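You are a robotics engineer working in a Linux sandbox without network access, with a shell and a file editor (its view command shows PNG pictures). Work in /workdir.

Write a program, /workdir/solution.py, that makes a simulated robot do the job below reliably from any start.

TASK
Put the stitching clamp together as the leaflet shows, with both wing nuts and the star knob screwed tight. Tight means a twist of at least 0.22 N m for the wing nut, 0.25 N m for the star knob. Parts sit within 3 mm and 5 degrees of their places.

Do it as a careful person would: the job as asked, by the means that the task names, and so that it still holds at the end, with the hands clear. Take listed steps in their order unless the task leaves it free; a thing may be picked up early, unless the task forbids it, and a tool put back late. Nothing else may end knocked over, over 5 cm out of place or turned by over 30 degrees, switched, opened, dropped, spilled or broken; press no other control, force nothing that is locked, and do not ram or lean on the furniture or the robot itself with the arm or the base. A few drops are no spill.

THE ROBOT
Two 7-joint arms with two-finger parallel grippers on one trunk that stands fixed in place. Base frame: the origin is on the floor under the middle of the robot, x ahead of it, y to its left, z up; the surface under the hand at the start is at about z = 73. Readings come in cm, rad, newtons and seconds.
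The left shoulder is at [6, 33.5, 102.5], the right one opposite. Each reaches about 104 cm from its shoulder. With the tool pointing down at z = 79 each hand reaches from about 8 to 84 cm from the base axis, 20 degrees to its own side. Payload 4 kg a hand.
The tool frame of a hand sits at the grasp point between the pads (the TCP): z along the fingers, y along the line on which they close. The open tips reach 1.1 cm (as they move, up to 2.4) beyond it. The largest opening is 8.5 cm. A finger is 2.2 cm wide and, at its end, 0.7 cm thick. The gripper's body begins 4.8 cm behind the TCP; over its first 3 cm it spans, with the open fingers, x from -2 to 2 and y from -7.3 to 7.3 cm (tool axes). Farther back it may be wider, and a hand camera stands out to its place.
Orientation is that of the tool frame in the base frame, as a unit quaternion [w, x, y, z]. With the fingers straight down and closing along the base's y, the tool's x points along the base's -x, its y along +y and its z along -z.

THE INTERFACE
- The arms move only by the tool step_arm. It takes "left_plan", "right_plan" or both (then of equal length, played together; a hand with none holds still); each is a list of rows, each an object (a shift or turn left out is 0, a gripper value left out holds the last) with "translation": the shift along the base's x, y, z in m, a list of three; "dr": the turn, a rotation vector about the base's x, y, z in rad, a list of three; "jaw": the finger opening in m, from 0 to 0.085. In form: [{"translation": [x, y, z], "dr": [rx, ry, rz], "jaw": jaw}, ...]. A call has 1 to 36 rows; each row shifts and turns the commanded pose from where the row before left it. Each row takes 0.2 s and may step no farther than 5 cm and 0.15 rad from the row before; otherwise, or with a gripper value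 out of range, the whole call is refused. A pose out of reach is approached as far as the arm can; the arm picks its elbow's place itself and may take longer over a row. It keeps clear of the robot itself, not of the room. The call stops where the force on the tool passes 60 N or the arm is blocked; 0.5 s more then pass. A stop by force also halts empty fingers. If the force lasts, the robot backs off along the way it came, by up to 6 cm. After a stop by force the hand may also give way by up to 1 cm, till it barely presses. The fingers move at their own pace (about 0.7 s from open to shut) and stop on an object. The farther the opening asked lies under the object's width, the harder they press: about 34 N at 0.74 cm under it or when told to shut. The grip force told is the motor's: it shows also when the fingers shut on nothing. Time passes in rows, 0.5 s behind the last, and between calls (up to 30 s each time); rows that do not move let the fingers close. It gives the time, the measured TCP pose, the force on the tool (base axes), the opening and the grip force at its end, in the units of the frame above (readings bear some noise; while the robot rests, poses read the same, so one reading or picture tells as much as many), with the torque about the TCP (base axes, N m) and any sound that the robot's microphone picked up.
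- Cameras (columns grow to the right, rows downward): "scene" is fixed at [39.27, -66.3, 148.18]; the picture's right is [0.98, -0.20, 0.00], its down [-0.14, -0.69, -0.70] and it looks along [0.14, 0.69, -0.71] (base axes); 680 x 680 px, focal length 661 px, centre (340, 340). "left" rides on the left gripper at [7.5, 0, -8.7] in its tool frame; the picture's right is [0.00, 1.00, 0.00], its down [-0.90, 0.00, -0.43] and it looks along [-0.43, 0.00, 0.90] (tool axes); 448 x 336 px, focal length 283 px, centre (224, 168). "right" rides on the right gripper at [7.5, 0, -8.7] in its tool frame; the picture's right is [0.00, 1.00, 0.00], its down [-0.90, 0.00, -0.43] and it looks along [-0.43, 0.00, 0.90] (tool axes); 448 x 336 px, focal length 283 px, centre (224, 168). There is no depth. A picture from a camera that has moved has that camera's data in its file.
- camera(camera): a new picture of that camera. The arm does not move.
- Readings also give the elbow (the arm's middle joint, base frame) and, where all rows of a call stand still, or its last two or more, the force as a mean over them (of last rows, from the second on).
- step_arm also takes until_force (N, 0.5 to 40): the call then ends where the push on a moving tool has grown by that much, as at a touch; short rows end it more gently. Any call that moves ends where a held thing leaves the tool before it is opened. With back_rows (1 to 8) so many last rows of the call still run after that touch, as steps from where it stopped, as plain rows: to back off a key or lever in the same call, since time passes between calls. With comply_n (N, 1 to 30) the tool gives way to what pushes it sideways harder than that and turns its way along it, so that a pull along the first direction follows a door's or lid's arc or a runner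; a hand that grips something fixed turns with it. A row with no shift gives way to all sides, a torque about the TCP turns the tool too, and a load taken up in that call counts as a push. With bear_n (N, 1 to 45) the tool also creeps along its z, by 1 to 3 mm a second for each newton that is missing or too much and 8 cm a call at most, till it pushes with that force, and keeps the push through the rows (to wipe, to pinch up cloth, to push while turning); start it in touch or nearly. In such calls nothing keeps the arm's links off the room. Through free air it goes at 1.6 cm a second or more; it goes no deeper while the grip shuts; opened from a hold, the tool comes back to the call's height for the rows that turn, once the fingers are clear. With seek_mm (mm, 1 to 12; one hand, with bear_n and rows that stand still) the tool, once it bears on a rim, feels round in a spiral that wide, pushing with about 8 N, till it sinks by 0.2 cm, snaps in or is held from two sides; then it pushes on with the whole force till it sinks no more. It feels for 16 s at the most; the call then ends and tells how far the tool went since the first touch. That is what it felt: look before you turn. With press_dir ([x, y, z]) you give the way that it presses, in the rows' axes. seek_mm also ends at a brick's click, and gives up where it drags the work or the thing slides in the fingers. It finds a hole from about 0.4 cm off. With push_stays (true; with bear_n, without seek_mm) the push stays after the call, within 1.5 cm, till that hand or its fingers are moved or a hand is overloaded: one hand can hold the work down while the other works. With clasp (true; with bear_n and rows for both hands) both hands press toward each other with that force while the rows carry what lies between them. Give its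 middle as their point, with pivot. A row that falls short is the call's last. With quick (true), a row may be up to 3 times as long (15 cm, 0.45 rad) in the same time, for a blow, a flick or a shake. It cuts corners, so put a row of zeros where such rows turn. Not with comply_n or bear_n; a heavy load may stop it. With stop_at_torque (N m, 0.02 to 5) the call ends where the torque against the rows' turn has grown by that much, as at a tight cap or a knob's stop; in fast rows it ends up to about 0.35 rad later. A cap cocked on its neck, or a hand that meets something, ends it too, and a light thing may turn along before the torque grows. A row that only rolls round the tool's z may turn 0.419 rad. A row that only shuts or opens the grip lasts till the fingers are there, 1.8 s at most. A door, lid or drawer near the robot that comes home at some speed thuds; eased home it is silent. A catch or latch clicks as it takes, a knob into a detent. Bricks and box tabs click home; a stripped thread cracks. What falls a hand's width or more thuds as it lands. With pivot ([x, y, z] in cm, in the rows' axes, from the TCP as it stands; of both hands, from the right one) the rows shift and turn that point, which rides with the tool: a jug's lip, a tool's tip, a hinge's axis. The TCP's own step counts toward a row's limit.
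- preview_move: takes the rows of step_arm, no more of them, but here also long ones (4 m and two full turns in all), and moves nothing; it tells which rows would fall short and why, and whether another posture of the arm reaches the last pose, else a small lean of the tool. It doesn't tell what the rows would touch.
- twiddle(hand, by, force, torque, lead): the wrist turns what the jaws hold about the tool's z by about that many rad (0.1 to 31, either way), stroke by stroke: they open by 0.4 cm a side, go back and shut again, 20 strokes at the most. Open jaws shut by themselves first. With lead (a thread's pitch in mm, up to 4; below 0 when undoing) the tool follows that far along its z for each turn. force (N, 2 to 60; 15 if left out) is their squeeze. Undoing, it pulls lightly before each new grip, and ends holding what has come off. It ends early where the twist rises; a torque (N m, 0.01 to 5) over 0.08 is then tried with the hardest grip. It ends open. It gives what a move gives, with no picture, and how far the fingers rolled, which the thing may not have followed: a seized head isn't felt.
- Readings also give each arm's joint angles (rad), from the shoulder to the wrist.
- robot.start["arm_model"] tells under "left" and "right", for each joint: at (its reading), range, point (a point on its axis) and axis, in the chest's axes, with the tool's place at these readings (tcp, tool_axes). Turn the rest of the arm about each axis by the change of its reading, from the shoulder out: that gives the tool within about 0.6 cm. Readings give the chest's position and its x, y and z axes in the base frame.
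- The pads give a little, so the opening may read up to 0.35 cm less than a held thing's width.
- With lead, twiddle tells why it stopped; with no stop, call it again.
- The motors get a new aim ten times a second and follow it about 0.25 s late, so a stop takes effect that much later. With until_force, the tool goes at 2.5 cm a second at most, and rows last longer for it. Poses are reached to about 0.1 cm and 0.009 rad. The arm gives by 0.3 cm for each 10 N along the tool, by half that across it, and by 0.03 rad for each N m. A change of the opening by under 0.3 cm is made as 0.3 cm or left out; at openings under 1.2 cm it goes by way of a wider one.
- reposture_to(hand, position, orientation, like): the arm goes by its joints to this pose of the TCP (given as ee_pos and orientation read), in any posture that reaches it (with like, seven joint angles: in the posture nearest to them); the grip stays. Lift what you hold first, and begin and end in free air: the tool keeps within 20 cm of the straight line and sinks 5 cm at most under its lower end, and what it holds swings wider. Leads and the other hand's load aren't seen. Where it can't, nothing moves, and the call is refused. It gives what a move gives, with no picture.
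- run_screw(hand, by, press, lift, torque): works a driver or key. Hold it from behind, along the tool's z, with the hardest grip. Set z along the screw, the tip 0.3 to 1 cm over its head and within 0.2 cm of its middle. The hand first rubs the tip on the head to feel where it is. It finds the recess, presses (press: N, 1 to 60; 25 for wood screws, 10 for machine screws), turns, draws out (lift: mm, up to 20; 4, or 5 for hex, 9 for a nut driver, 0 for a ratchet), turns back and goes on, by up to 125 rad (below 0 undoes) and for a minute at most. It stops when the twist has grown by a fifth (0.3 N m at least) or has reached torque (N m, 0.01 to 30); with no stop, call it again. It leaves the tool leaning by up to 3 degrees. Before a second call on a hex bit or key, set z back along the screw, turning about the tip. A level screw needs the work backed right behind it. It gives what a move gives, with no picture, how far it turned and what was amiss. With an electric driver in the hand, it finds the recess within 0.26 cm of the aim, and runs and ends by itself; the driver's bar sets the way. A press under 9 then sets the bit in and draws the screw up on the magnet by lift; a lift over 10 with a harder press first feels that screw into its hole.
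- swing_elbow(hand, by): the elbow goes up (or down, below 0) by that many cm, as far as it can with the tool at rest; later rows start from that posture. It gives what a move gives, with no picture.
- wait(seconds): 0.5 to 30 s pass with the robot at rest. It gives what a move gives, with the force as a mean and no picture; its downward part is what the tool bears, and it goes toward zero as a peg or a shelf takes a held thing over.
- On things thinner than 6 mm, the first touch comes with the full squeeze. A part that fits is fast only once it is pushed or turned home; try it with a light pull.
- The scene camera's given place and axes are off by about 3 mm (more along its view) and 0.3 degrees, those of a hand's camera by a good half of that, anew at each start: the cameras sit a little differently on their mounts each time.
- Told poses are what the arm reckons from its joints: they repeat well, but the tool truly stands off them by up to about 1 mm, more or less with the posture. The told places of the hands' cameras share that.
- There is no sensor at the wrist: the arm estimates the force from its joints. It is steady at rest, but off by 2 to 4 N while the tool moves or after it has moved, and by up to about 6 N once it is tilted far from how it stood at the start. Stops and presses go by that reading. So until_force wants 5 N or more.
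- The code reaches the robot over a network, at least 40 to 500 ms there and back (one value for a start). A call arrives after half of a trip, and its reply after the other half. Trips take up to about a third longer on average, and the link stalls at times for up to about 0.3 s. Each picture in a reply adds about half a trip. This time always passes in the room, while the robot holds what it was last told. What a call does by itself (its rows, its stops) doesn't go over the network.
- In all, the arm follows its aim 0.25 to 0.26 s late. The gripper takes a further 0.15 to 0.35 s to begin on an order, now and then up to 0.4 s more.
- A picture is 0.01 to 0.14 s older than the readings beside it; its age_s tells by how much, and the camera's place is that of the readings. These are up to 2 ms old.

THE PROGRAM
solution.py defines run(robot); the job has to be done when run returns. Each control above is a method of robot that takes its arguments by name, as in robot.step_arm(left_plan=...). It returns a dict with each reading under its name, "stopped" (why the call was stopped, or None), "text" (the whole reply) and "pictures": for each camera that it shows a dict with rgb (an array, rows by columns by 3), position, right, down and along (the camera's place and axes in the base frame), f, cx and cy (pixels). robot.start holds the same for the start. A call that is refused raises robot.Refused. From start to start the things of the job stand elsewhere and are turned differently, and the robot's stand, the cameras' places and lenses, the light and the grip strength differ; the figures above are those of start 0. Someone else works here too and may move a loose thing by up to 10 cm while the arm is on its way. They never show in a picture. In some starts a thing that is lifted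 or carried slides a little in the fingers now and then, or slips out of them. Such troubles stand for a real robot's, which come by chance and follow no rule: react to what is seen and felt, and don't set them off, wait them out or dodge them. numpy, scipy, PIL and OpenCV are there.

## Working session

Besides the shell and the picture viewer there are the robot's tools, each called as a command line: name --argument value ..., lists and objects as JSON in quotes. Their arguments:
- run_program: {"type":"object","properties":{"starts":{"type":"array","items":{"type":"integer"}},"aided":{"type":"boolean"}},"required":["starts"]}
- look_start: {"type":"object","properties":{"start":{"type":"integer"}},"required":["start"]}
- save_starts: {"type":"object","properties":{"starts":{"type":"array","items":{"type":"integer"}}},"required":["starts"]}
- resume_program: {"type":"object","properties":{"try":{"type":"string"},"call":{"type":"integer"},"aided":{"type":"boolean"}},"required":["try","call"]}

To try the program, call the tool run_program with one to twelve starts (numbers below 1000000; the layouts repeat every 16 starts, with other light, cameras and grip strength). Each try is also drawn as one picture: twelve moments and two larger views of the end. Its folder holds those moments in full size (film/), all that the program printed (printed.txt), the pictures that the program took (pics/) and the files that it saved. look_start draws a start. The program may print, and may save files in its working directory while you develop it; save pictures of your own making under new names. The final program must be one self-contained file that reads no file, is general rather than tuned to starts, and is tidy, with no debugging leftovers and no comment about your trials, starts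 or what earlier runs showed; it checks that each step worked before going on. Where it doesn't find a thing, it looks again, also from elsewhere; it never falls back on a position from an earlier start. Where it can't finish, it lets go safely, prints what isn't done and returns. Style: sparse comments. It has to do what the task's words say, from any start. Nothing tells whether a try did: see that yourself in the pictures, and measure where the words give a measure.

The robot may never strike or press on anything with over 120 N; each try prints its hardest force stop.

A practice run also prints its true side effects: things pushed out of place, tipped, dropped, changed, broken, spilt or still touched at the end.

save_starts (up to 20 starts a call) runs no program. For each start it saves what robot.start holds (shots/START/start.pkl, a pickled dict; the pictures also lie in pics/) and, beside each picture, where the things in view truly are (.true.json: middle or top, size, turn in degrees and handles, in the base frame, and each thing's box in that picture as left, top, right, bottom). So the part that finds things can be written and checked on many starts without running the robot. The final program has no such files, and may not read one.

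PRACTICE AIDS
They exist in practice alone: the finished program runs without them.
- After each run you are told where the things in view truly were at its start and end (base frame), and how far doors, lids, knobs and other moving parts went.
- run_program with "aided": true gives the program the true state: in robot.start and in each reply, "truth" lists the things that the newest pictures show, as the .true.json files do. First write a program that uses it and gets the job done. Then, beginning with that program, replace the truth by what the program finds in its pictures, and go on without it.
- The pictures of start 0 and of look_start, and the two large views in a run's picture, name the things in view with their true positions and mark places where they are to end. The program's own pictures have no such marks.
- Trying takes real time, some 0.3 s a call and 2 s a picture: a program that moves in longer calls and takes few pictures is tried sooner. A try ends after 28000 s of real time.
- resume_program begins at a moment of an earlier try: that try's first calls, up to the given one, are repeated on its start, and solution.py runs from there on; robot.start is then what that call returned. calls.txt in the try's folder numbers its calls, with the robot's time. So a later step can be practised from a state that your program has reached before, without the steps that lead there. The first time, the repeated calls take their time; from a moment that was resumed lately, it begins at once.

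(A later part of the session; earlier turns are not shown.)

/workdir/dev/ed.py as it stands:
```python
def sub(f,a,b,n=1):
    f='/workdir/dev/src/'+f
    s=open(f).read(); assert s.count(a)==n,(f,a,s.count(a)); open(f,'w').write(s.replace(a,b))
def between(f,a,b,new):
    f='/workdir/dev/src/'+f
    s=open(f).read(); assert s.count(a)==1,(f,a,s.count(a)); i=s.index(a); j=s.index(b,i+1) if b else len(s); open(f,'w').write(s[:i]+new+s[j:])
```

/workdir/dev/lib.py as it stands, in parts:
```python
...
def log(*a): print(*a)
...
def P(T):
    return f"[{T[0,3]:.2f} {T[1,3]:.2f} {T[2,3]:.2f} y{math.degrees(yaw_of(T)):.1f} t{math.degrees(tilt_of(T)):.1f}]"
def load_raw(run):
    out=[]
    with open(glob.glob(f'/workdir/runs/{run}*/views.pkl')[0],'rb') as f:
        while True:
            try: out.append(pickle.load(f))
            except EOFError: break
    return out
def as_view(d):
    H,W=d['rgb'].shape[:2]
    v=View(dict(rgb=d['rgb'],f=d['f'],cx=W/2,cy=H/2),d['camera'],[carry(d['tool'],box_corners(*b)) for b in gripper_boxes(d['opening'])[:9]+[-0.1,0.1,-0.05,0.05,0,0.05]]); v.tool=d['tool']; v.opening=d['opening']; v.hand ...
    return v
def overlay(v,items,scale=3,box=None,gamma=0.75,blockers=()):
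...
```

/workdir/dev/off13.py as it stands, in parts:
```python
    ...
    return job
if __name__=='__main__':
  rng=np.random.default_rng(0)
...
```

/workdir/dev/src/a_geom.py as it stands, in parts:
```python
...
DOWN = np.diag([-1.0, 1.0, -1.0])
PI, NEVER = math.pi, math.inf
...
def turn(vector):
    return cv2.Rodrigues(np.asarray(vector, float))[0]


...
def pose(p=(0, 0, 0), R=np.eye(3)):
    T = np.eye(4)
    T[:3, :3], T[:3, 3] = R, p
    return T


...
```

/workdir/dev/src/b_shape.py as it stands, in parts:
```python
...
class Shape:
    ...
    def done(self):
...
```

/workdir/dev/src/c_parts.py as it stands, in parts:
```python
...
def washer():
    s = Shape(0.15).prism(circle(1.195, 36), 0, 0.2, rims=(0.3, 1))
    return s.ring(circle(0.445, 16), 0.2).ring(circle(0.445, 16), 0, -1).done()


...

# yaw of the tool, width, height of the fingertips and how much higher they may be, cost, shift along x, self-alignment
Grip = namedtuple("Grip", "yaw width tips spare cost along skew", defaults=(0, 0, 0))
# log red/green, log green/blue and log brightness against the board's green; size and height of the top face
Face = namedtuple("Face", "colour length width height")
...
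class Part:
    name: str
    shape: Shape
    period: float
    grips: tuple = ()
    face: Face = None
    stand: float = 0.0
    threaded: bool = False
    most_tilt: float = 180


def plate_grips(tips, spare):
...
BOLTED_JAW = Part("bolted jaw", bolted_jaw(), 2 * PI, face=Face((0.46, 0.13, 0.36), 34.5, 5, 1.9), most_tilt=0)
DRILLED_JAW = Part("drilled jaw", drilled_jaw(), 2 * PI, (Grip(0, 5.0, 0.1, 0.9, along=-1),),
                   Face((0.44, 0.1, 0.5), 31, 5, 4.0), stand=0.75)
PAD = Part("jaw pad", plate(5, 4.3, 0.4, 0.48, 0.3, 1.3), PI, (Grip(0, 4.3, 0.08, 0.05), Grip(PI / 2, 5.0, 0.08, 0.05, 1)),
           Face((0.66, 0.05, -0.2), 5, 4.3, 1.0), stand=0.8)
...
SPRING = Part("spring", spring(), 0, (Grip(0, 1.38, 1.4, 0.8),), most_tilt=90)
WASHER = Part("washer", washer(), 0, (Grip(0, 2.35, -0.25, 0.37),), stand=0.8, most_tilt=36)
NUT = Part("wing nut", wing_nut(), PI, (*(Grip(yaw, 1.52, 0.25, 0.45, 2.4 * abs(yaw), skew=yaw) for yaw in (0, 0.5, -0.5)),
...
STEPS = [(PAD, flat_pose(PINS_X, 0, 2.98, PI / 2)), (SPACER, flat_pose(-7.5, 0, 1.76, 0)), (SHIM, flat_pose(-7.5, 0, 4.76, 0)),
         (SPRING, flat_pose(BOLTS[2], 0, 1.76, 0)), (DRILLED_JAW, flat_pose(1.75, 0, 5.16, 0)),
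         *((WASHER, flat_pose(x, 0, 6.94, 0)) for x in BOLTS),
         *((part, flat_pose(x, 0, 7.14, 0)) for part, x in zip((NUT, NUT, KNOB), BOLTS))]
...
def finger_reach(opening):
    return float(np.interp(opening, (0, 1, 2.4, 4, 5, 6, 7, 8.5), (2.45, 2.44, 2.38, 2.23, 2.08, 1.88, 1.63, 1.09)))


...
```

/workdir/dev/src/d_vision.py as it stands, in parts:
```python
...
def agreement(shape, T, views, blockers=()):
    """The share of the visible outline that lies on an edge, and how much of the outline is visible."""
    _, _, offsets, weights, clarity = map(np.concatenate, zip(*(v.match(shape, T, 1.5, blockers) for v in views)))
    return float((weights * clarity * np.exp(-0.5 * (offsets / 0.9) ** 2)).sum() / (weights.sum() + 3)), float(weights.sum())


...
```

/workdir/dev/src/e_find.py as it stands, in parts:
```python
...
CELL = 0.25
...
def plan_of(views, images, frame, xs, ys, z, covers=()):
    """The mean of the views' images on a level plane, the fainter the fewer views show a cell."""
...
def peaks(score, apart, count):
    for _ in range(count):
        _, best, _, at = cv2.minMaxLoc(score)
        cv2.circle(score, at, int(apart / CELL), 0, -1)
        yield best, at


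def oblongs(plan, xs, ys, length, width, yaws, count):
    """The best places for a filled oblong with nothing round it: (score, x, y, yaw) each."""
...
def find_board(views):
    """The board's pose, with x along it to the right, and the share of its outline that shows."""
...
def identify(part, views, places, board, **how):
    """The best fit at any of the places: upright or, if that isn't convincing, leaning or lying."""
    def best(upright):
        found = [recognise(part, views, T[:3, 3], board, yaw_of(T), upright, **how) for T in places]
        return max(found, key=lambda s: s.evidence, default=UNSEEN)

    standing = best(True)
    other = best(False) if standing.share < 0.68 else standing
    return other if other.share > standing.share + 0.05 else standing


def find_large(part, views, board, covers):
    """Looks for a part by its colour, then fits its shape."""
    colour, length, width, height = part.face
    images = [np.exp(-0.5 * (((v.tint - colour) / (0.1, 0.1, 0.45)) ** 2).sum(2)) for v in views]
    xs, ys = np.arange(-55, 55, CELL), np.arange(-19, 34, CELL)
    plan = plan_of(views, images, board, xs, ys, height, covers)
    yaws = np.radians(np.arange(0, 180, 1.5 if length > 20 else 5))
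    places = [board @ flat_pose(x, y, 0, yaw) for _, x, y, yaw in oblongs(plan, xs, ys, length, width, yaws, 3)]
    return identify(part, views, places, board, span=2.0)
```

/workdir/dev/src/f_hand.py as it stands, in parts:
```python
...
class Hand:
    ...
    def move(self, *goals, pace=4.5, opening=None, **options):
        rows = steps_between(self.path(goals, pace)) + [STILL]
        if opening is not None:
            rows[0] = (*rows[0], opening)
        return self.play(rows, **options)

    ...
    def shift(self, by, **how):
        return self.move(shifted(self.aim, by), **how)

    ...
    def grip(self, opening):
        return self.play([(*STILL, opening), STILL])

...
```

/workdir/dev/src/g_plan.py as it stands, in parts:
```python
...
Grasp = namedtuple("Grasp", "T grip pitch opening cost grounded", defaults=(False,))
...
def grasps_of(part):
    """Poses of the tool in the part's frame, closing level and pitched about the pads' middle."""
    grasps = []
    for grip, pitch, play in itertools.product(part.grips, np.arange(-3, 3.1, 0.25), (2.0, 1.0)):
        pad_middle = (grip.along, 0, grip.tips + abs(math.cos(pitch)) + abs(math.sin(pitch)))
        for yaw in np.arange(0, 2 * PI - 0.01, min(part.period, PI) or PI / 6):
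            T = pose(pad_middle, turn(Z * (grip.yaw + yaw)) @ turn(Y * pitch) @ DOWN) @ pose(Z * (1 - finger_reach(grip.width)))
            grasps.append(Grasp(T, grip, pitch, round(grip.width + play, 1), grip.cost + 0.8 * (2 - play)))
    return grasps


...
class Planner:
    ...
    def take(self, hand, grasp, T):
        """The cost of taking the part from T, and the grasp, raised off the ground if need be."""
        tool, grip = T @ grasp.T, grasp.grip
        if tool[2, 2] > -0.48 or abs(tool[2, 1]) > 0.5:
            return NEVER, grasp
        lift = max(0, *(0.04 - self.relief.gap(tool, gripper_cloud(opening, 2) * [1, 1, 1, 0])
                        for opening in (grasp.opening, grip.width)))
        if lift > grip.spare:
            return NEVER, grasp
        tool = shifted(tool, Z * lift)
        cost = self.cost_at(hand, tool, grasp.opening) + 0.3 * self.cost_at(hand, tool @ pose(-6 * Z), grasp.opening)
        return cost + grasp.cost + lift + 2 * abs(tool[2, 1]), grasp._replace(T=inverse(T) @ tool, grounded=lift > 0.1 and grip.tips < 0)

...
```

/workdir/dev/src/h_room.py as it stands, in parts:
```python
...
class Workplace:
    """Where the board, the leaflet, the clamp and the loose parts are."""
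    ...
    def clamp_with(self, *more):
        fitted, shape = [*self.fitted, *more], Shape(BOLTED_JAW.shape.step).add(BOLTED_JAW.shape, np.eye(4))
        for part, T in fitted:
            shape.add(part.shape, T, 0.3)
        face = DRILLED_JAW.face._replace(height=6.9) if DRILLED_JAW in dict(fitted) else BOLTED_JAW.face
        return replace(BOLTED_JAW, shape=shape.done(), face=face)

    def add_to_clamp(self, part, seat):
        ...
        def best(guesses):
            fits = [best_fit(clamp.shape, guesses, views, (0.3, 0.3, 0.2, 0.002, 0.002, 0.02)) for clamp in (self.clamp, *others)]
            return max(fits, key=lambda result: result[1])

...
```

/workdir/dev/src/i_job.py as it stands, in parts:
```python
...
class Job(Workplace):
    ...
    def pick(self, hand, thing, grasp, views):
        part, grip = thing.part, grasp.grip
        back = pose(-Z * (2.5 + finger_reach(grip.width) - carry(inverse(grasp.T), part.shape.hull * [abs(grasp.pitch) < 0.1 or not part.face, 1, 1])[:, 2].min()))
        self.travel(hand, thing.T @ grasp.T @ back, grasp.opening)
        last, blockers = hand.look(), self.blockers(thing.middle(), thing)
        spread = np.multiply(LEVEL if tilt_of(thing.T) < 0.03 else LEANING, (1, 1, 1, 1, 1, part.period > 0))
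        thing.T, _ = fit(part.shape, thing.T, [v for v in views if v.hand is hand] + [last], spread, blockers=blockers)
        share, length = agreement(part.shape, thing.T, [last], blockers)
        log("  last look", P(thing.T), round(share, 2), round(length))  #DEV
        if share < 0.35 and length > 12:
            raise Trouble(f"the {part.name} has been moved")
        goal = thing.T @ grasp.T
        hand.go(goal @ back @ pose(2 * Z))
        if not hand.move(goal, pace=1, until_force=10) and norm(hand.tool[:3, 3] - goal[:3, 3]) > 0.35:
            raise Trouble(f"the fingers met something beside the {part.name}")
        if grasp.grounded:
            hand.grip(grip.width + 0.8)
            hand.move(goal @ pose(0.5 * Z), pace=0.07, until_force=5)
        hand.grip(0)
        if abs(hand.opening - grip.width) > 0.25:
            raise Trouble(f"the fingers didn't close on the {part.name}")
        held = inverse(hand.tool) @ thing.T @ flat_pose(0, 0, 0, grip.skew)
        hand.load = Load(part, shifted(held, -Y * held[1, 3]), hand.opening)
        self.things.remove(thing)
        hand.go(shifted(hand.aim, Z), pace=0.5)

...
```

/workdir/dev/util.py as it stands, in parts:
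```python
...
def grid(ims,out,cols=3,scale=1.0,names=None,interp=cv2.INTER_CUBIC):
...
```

View /workdir/v/a.png

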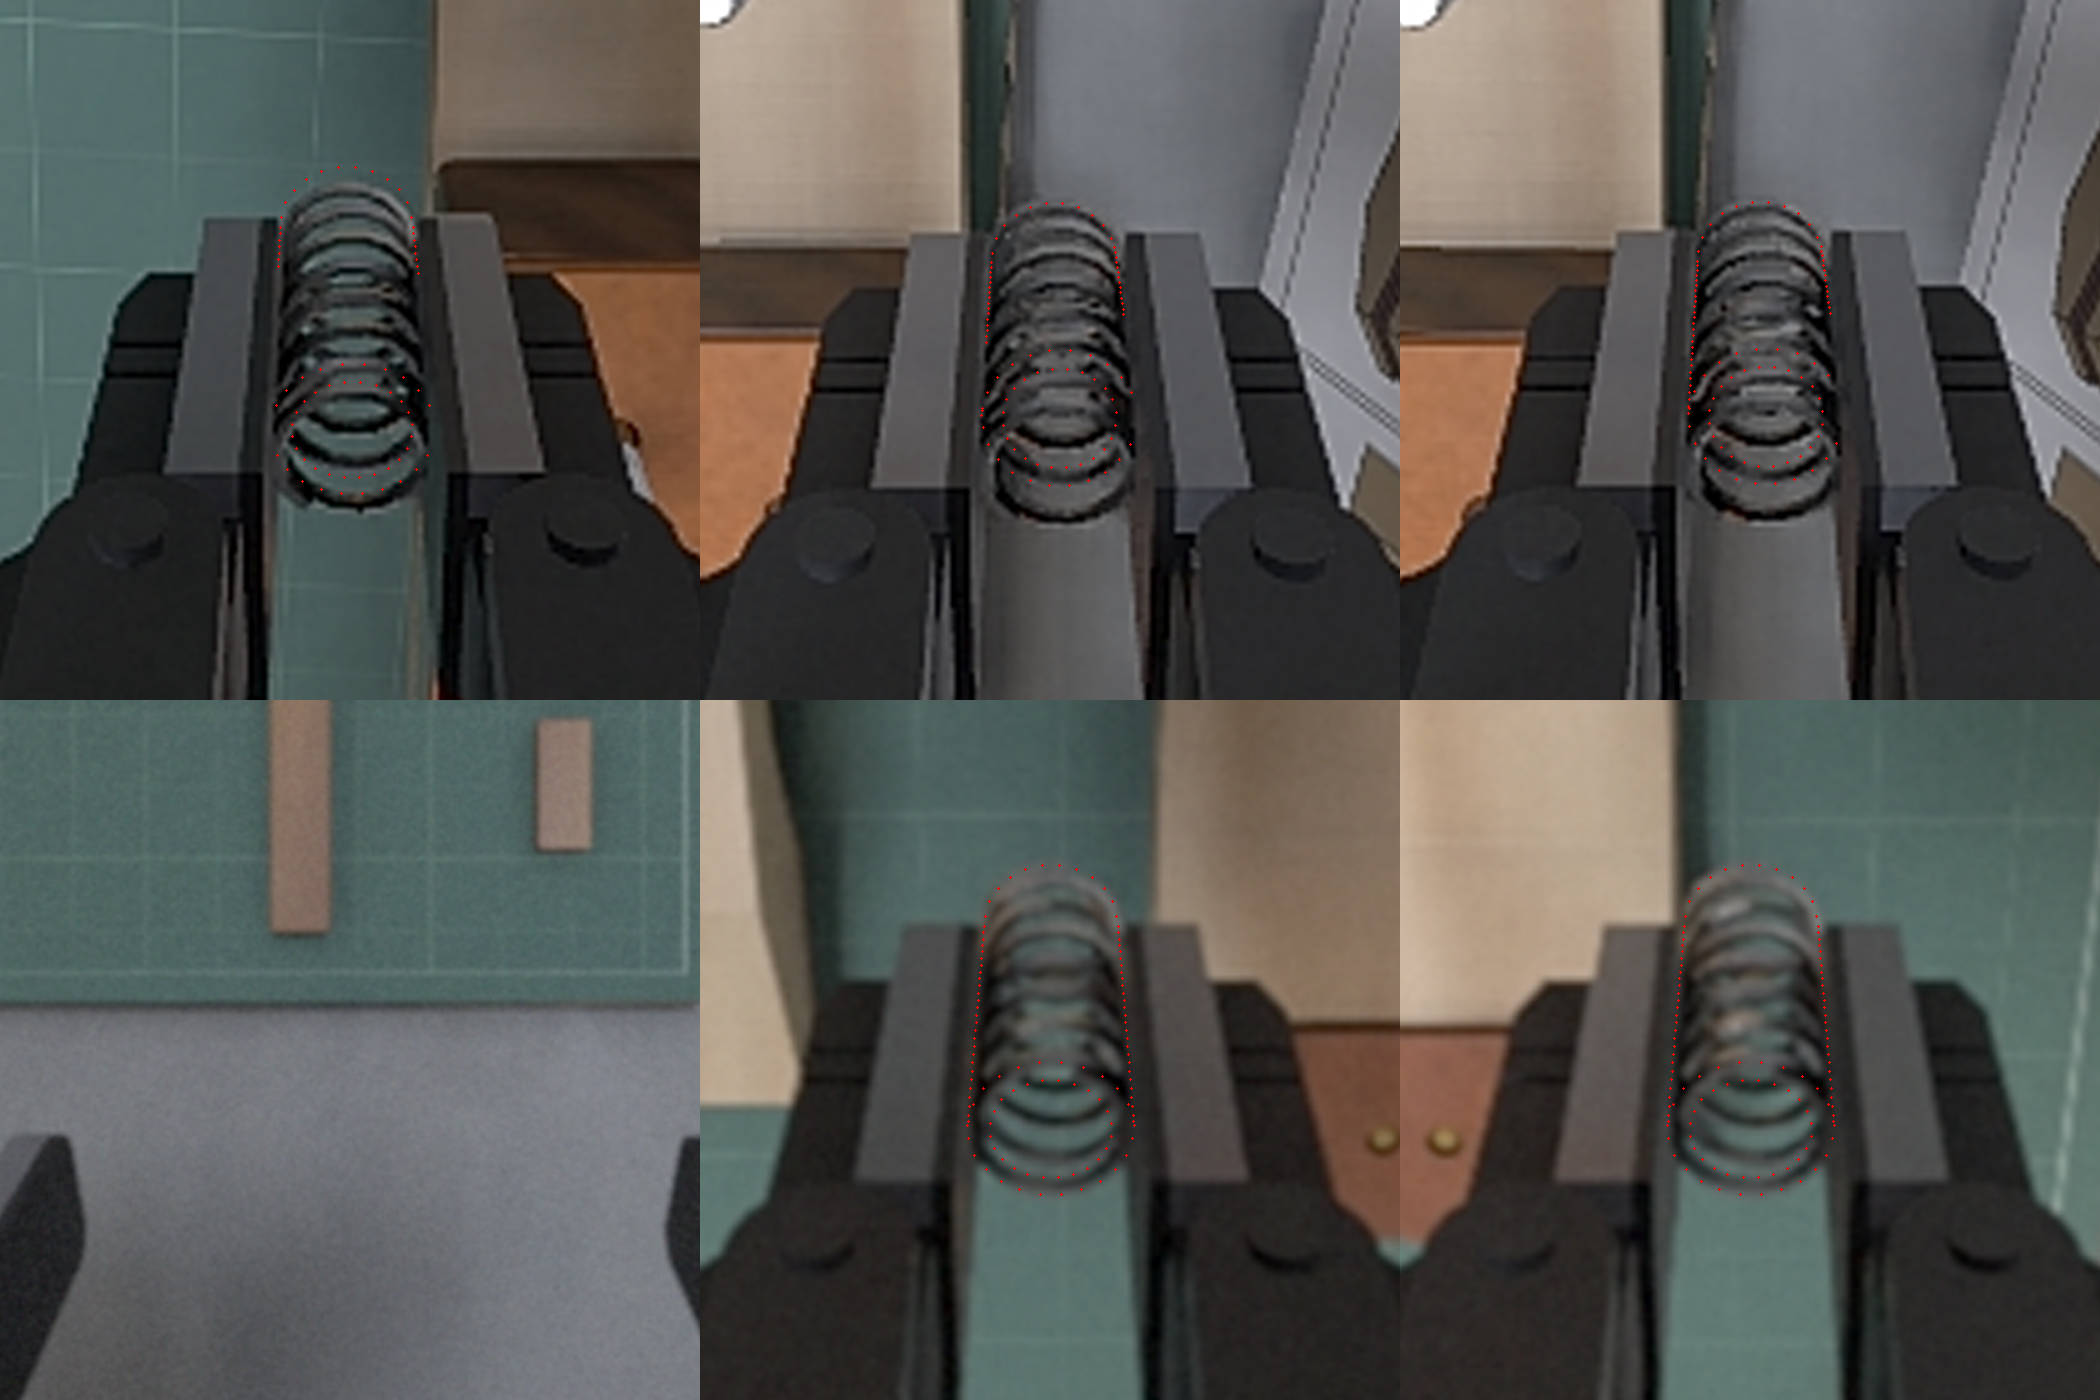

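```bash
cd /workdir/dev; python3 - <<'E'
from ed import *
# corner grip
sub('c_parts.py','''# yaw of the tool, width, height of the fingertips and how much higher they may be, cost, shift along x, self-alignment
Grip = namedtuple("Grip", "yaw width tips spare cost along skew", defaults=(0, 0, 0))
''','''# the tool's yaw, the width, the fingertips' height and how much higher they may be, a cost, a shift along x,
# the turn by which the fingers square the part, and the tool's pitches
Grip = namedtuple("Grip", "yaw width tips spare cost along skew pitches", defaults=(0, 0, 0, tuple(np.arange(-12, 13) / 4)))
''')
sub('c_parts.py','''WASHER = Part("washer", washer(), 0, (Grip(0, 2.35, -0.25, 0.37),), stand=0.8, most_tilt=36)''',
'''# a washer that lies flat is only held by the corners of the fingertips
WASHER = Part("washer", washer(), 0, (Grip(0, 2.35, -0.25, 0.1), *(Grip(0, 2.35, 0, 0.2, 1.5, -2.6 * p, pitches=(p,)) for p in (-0.25, 0.25))),
              stand=0.8, most_tilt=36)''')
sub('c_parts.py','(Grip(0, 4.3, 0.08, 0.05), Grip(PI / 2, 5.0, 0.08, 0.05, 1))','(Grip(0, 4.3, 0, 0.15), Grip(PI / 2, 5.0, 0, 0.15, 1))')
between('g_plan.py','''    for grip, pitch, play in itertools.product(part.grips''','''    return grasps
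''','''    for grip, play, yaw in itertools.product(part.grips, (2.0, 1.0), np.arange(0, 2 * PI - 0.01, min(part.period, PI) or PI / 6)):
        for pitch in grip.pitches:
            pad_middle = turn(Z * yaw * (not part.period)) @ (grip.along, 0, grip.tips + abs(math.cos(pitch)) + abs(math.sin(pitch)))
            T = pose(pad_middle, turn(Z * (grip.yaw + yaw)) @ turn(Y * pitch) @ DOWN) @ pose(Z * (1 - finger_reach(grip.width)))
            grasps.append(Grasp(T, grip, pitch, round(grip.width + play, 1), grip.cost + 0.8 * (2 - play)))
''')
sub('g_plan.py','grounded=lift > 0.1 and grip.tips < 0)','grounded=lift > 0 >= grip.tips)')
sub('i_job.py','''            hand.grip(grip.width + 0.8)
            hand.move(goal @ pose(0.5 * Z), pace=0.07, until_force=5)
''','''            hand.grip(grip.width + 0.65)
            hand.shift(-0.6 * Z, pace=0.07, until_force=5)
''')
# layers of colour for the clamp
sub('c_parts.py','''    most_tilt: float = 180
''','''    most_tilt: float = 180
    bears: tuple = ()
''')
sub('h_room.py','''        face = DRILLED_JAW.face._replace(height=6.9) if DRILLED_JAW in dict(fitted) else BOLTED_JAW.face
        return replace(BOLTED_JAW, shape=shape.done(), face=face)
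''','''        faces = [part.face._replace(height=T[2, 3] + part.shape.hull[:, 2].max()) for part, T in fitted if part.face]
        return replace(BOLTED_JAW, shape=shape.done(), bears=tuple(faces))
''')
between('e_find.py','''    colour, length, width, height = part.face
''','''    yaws = np.radians(''','''    xs, ys, plan = np.arange(-55, 55, CELL), np.arange(-19, 34, CELL), 0
    for colour, _, _, height in (part.face, *part.bears):
        images = [np.exp(-0.5 * (((v.tint - colour) / (0.1, 0.1, 0.45)) ** 2).sum(2)) for v in views]
        plan = np.maximum(plan, plan_of(views, images, board, xs, ys, height, covers))
    _, length, width, _ = part.face
''')
sub('e_find.py','''    other = best(False) if standing.share < 0.68 else standing''','''    other = best(False) if standing.share < 0.68 and part.most_tilt else standing''')
E
cat > off17.py <<'E'
from lib import *
import re,time
def sets(run):
    R=load_raw(run); out=[]; cur=[]; step=None; steps=[]
    for l in open(f'/workdir/runs/{run}/log.txt'):
        s=l.strip()
        if s.startswith('STEP'): cur=[]; step=s; steps+= [s] if s.endswith(' 0') else []
        elif s.startswith('view'): cur.append(int(s.split()[1]))
        elif s.startswith('SURVEY'): out.append((step,len(steps)-1,[as_view(R[i]) for i in cur],s))
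    return out
if __name__=='__main__':
  for run in sys.argv[1:]:
    for step,n,V,s in sets(run):
        w=Workplace.__new__(Workplace); w.fitted=STEPS[:n]; clamp=w.clamp_with()
        board,_=find_board(V); t=time.time()
        f=find_large(clamp,V,board,[])
        print(run,step,len(V),s[s.index('base'):],'->',P(f.T),round(f.share,2),round(time.time()-t,1))
E
export OMP_NUM_THREADS=1 OPENBLAS_NUM_THREADS=1; python3 off17.py 015_start6 015_start12 & python3 off17.py 015_start2 015_start10; wait
```

```text
015_start6 STEP jaw pad 0 8 base [46.50 10.24 74.50 y-89.6 t0.1] 0.68 -> [46.50 10.24 74.50 y-89.6 t0.1] 0.68 1.5
015_start6 STEP spacer 1 8 base [46.53 10.17 74.50 y-89.6 t0.1] 0.64 -> [46.53 10.17 74.50 y-89.6 t0.1] 0.64 1.8
015_start6 STEP drilled jaw 1 8 base [35.24 12.20 72.26 y-89.5 t3.5] 0.66 -> [46.57 10.23 74.50 y-90.0 t0.1] 0.66 2.9
015_start6 STEP drilled jaw 2 8 base [35.19 12.29 71.82 y-89.7 t3.4] 0.46 -> [46.55 10.20 74.50 y-89.7 t0.1] 0.72 2.8
015_start6 STEP drilled jaw 3 8 base [35.56 12.07 72.26 y-89.8 t2.8] 0.7 -> [46.54 10.24 74.50 y-89.8 t0.1] 0.66 2.9
015_start6 STEP drilled jaw 4 8 base [34.74 12.02 72.86 y-88.9 t8.9] 0.47 -> [46.52 10.26 74.50 y-89.5 t0.0] 0.73 3.0
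015_start6 STEP drilled jaw 5 8 base [35.51 12.02 74.50 y-89.5 t0.5] 0.47 -> [46.58 10.22 74.50 y-89.9 t0.2] 0.68 2.9
015_start12 STEP jaw pad 0 8 base [64.32 -10.37 74.50 y93.6 t0.2] 0.78 -> [64.32 -10.37 74.50 y93.6 t0.2] 0.78 1.5
015_start12 STEP spring 1 8 base [45.44 -2.77 74.50 y90.4 t0.4] 0.42 -> [45.44 -2.77 74.50 y90.4 t0.4] 0.42 2.6
015_start12 STEP spring 2 8 base [45.52 -6.18 76.89 y-87.9 t6.1] 0.39 -> [64.34 -10.33 74.50 y93.6 t0.1] 0.76 2.8
015_start12 STEP spring 3 8 base [45.49 -2.68 74.50 y-89.6 t0.2] 0.42 -> [45.49 -2.74 74.50 y-89.6 t0.2] 0.42 2.6
015_start12 STEP spring 4 8 base [45.06 -2.72 74.50 y-89.7 t0.0] 0.32 -> [64.36 -10.33 74.50 y93.7 t0.2] 0.77 2.6
015_start12 STEP spring 5 8 base [45.47 -6.07 76.98 y-89.8 t3.4] 0.5 -> [45.44 -3.16 74.50 y90.3 t0.4] 0.43 2.8
015_start2 STEP jaw pad 0 8 base [46.55 0.32 74.50 y-90.2 t0.0] 0.82 -> [46.55 0.32 74.50 y-90.2 t0.0] 0.82 1.8
015_start2 STEP washer 1 8 base [46.59 0.24 74.50 y-90.3 t0.0] 0.75 -> [46.59 0.24 74.50 y-90.3 t0.0] 0.75 3.6
015_start2 STEP washer 2 8 base [46.57 0.23 74.50 y-90.4 t0.1] 0.82 -> [46.57 0.23 74.50 y-90.4 t0.1] 0.82 3.0
015_start2 STEP washer 3 8 base [46.59 0.23 74.50 y-90.2 t0.0] 0.81 -> [46.59 0.23 74.50 y-90.2 t0.0] 0.81 3.4
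015_start2 STEP washer 4 8 base [46.62 0.23 74.50 y-90.5 t0.3] 0.82 -> [46.62 0.23 74.50 y-90.5 t0.3] 0.82 3.5
015_start2 STEP washer 5 8 base [46.57 0.22 74.50 y-90.3 t0.1] 0.74 -> [46.57 0.22 74.50 y-90.3 t0.1] 0.74 3.5
015_start10 STEP jaw pad 0 8 base [61.42 0.85 74.50 y-89.1 t0.1] 0.76 -> [61.42 0.85 74.50 y-89.1 t0.1] 0.76 1.5
015_start10 STEP spacer 1 8 base [61.40 0.61 74.50 y-89.1 t0.1] 0.75 -> [61.40 0.61 74.50 y-89.1 t0.1] 0.75 1.7
015_start10 STEP spring 1 8 base [50.37 -0.26 74.50 y91.0 t0.4] 0.45 -> [61.40 0.65 74.50 y-89.2 t0.1] 0.67 2.6
015_start10 STEP spring 2 8 base [50.45 2.78 76.95 y-89.0 t0.6] 0.47 -> [61.39 0.70 74.50 y-89.1 t0.0] 0.79 2.5
015_start10 STEP spring 3 8 base [50.40 2.36 74.50 y90.8 t0.4] 0.51 -> [61.37 0.67 74.50 y-89.2 t0.0] 0.74 2.8
015_start10 STEP spring 4 8 base [49.72 2.37 73.35 y-88.5 t7.9] 0.48 -> [61.38 0.71 74.50 y-89.0 t0.1] 0.83 2.8
015_start10 STEP spring 5 8 base [50.35 -0.86 77.09 y-88.9 t3.7] 0.48 -> [61.37 0.67 74.50 y-89.1 t0.0] 0.69 2.8
```

```bash
cd /workdir/dev; export OMP_NUM_THREADS=1 OPENBLAS_NUM_THREADS=1; cat > off18.py <<'E'
from off17 import *
ims=[]
for step,n,V,s in sets('015_start12')[:3]:
    w=Workplace.__new__(Workplace); w.fitted=STEPS[:n]; part=w.clamp_with(); board,_=find_board(V)
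    xs, ys, plan = np.arange(-55, 55, CELL), np.arange(-19, 34, CELL), 0
    for colour, _, _, height in (part.face, *part.bears):
        images = [np.exp(-0.5 * (((v.tint - colour) / (0.1, 0.1, 0.45)) ** 2).sum(2)) for v in V]
        plan = np.maximum(plan, plan_of(V, images, board, xs, ys, height, []))
    print(np.round(oblongs(plan,xs,ys,34.5,5,np.radians(np.arange(0,180,1.5)),6),2))
    ims.append((plan[::-1]*255).astype('u1')); ims.append(V[2].rgb)
grid(ims,'/workdir/v/a.png',2,1.5)
E
python3 off18.py
```

```text
[[ 0.67  5.03 11.77  0.05]
 [ 0.6  -2.5  -7.25  0.  ]
 [ 0.56  9.28 11.99  0.05]
 [ 0.56  0.79 11.55  0.05]
 [ 0.55  1.75 -7.25  0.  ]
 [ 0.49 13.41 12.32  0.08]]
[[ 0.6  -1.25 -7.25  0.  ]
 [ 0.52  3.   -7.25  0.  ]
 [ 0.5  -5.5  -7.25  0.  ]
 [ 0.44  5.03 11.77  0.05]
 [ 0.44  7.25 -7.25  0.  ]
 [ 0.42 -9.75 -7.25  0.  ]]
[[ 0.57 -2.   -7.75  0.  ]
 [ 0.51  4.78 11.76  0.05]
 [ 0.51  2.25 -7.75  0.  ]
 [ 0.47  9.03 11.98  0.05]
 [ 0.47 -6.25 -7.75  0.  ]
 [ 0.44  6.5  -7.75  0.  ]]
```

View /workdir/v/a.png

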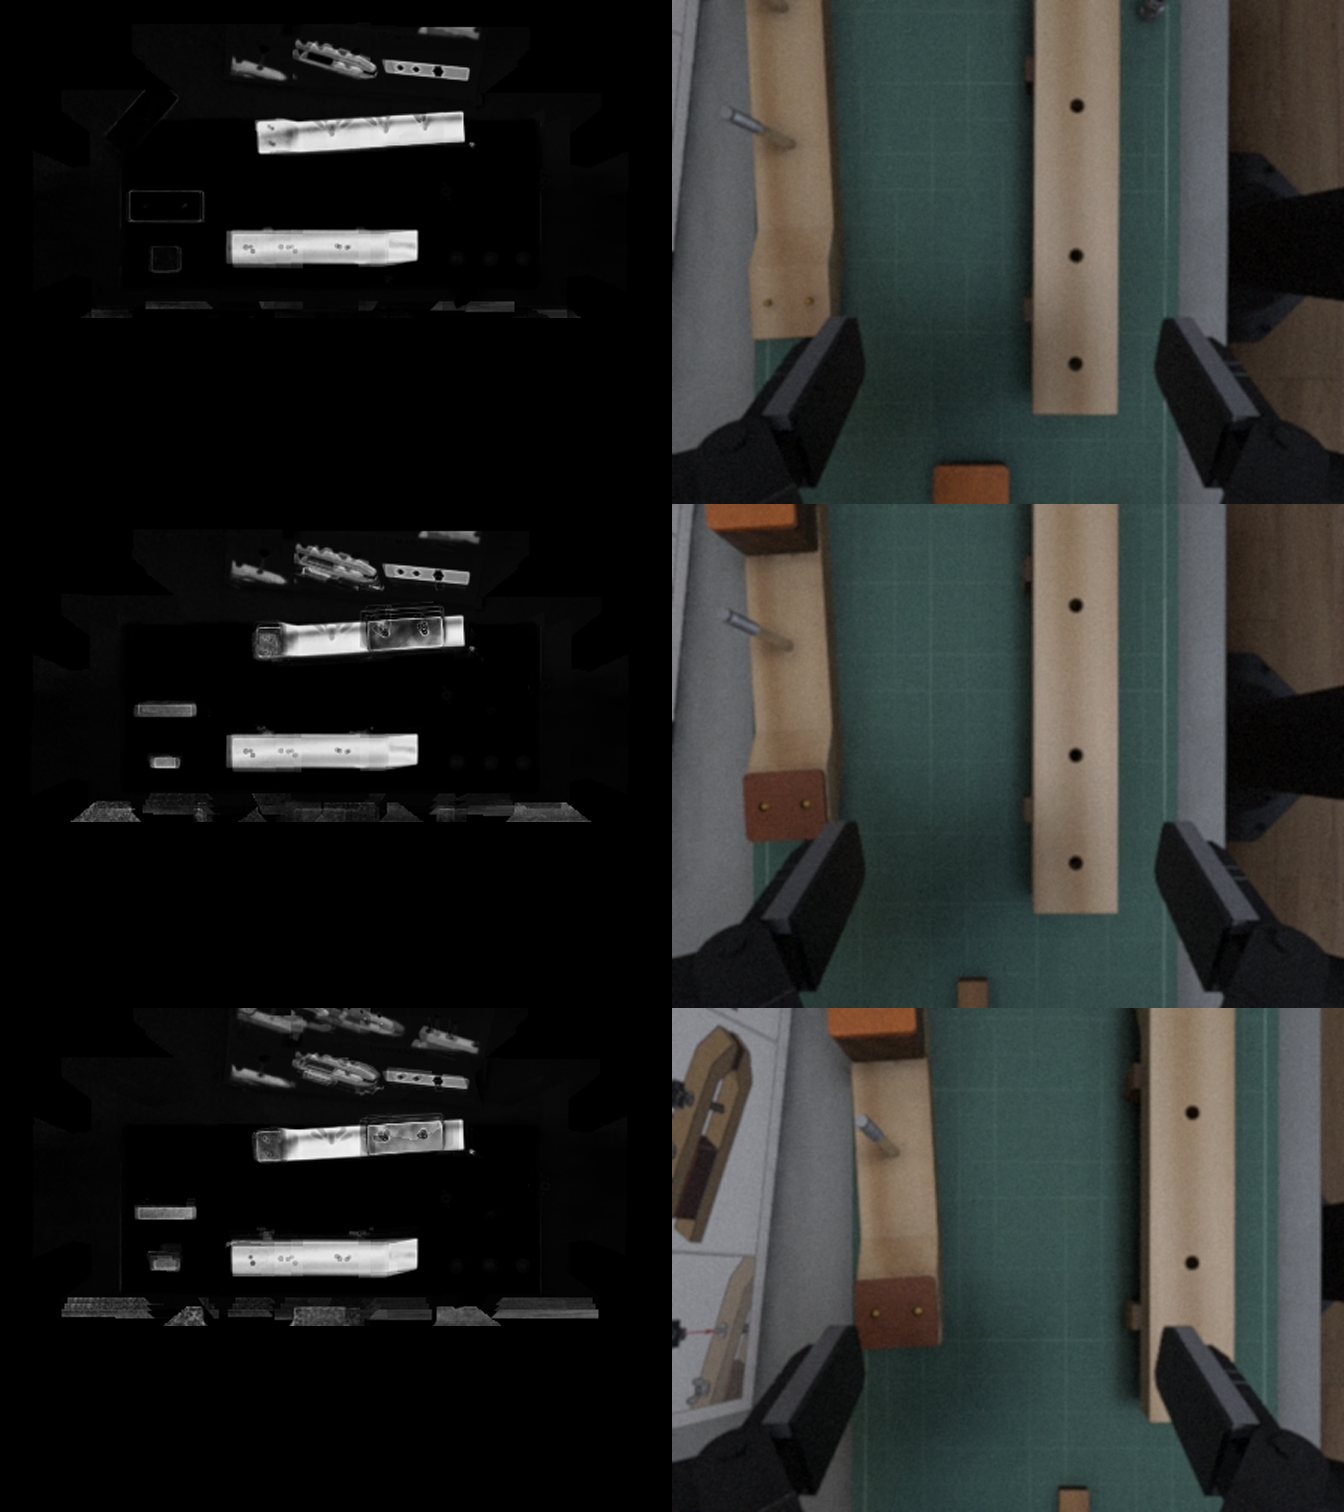

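```bash
cd /workdir/dev; export OMP_NUM_THREADS=1 OPENBLAS_NUM_THREADS=1; python3 - <<'E'
from ed import *
between('e_find.py','''        found += [(best, *(place @ [*at, 1]), yaw) for best, at in peaks(score, 4, count)]
''','''    return kept[:count]''','''        found += [(best, *(place @ [*at, 1]), yaw) for best, at in peaks(score, 4, 3 * count) if best > 0.12]
    for one in sorted(found, reverse=True):
        offsets = [turn(Z * -yaw)[:2, :2] @ (one[1] - x, one[2] - y) for _, x, y, yaw in kept]
        if all(abs(along) > length / 2 or abs(aside) > 4 for along, aside in offsets):
            kept.append(one)
''')
E
python3 off17.py 015_start12 | cut -c1-150; grep -nE "examine|STEP|SURVEY|view" ../runs/015_start10/log.txt | grep -B3 examine | cut -c1-200 | head -70
```

```text
015_start12 STEP jaw pad 0 8 base [64.32 -10.37 74.50 y93.6 t0.2] 0.78 -> [64.32 -10.37 74.50 y93.6 t0.2] 0.78 1.6
015_start12 STEP spring 1 8 base [45.44 -2.77 74.50 y90.4 t0.4] 0.42 -> [64.36 -10.32 74.50 y93.7 t0.2] 0.77 2.5
015_start12 STEP spring 2 8 base [45.52 -6.18 76.89 y-87.9 t6.1] 0.39 -> [64.34 -10.33 74.50 y93.6 t0.1] 0.76 1.9
015_start12 STEP spring 3 8 base [45.49 -2.68 74.50 y-89.6 t0.2] 0.42 -> [64.37 -10.33 74.50 y93.6 t0.1] 0.79 1.8
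015_start12 STEP spring 4 8 base [45.06 -2.72 74.50 y-89.7 t0.0] 0.32 -> [64.36 -10.33 74.50 y93.7 t0.2] 0.77 1.8
015_start12 STEP spring 5 8 base [45.47 -6.07 76.98 y-89.8 t3.4] 0.5 -> [64.35 -10.33 74.50 y93.7 t0.2] 0.79 1.8
36:      view 8
38:      view 9
40:      view 10
41:   examine [ 39.4 -12.9  74.5] [('spring', '[39.19 -15.67 72.78 y-2.4 t75.4]', 0.43, 1.3), ('wing nut', '[40.90 -12.61 73.00 y166.0 t0.0]', 0.39, 1.3)]
43:      view 11
45:      view 12
47:      view 13
48:   examine [70.8 -4.9 74.5] [('spring', '[70.70 -5.53 74.45 y-0.3 t0.0]', 0.3, -0.0), ('wing nut', '[70.62 -5.06 74.51 y65.1 t0.0]', 0.74, 6.1)]
50:      view 14
52:      view 15
54:      view 16
55:   examine [ 42.6 -13.1  74.5] [('spring', '[39.68 -12.88 73.23 y0.7 t71.3]', 0.44, 1.3)]
59:      view 17
61:      view 18
63:      view 19
64:   examine [66.4 35.1 74.5] [('spring', '[63.79 34.30 73.70 y-10.4 t71.8]', 0.72, 1.7)]
```

```bash
cd /workdir/dev; export OMP_NUM_THREADS=1 OPENBLAS_NUM_THREADS=1; cat > off16.py <<'E'
from lib import *
R=load_raw('015_start10')
ims=[]
T=pose((40.6,-12.7,73.7),turn(Y*PI/2))@pose((0,0,-1.67))
for n in (8,9,10,14,15,16):
    v=as_view(R[n]); ims.append(overlay(v,[('spring',T)],4,600)); ims[-1]=overlay(v,[],4)[0:1,0:1] if False else ims[-1]; print(agreement(SPRING.shape,T,[v]))
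T=pose((63.79,34.3,73.7))
for n in (17,18,19):
    v=as_view(R[n]); ims.append(overlay(v,[('spring',T)],2,600))
grid(ims,'/workdir/v/a.png',3)
E
python3 off16.py; sed -n 20,33p ../runs/015_start10/log.txt | cut -c1-200
```

```text
(0.37993737181237613, 92.18946359431298)
(0.3808726920391894, 93.45023033340948)
(0.30485136618890296, 72.23181151031588)
(0.4346931140748348, 92.84686311034997)
(0.40110605851654363, 92.44322692329494)
(0.4114425161072766, 92.03009573742321)
      37.8 r n5 [54.27 -9.85 92.92] e[-0.08  0.06 -0.  ] roll 1.41/1.66 q6 0.89/0.97 ez137 w8.53 0.0 F[ 1.  -1.6 -2.6] Tz-0.07   
      view 6
      39.7 r n5 [ 54.33 -20.85 106.97] e[-0.02  0.06  0.05] roll 1.51/1.67 q6 1.35/1.41 ez140 w8.53 0.1 F[-0.1  0.  -2. ] Tz0.0   
      view 7
SURVEY board [57.43 -0.07 74.50 y-89.1 t0.0] 0.82 base [61.42 0.85 74.50 y-89.1 t0.1] 0.76
   drilled jaw [50.42 0.94 76.87 y-89.1 t0.2] 0.8
   spacer [72.45 33.26 74.10 y-34.2 t11.1] 0.92
   shim [56.47 27.52 75.30 y-89.1 t0.0] 0.97
   jaw pad [47.49 27.39 75.30 y91.0 t0.0] 0.88
   leaflet [[-19.2, 17.1], [25.8, 18.3]]
   star knob [61.93 -33.29 74.50 y33.2 t0.0] False
   wing nut [44.39 -36.27 73.00 y169.4 t0.0] False
   washer [48.27 -21.33 75.30 y-0.5 t0.0] False
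   washer [48.33 -26.83 75.30 y0.1 t0.0] False
```

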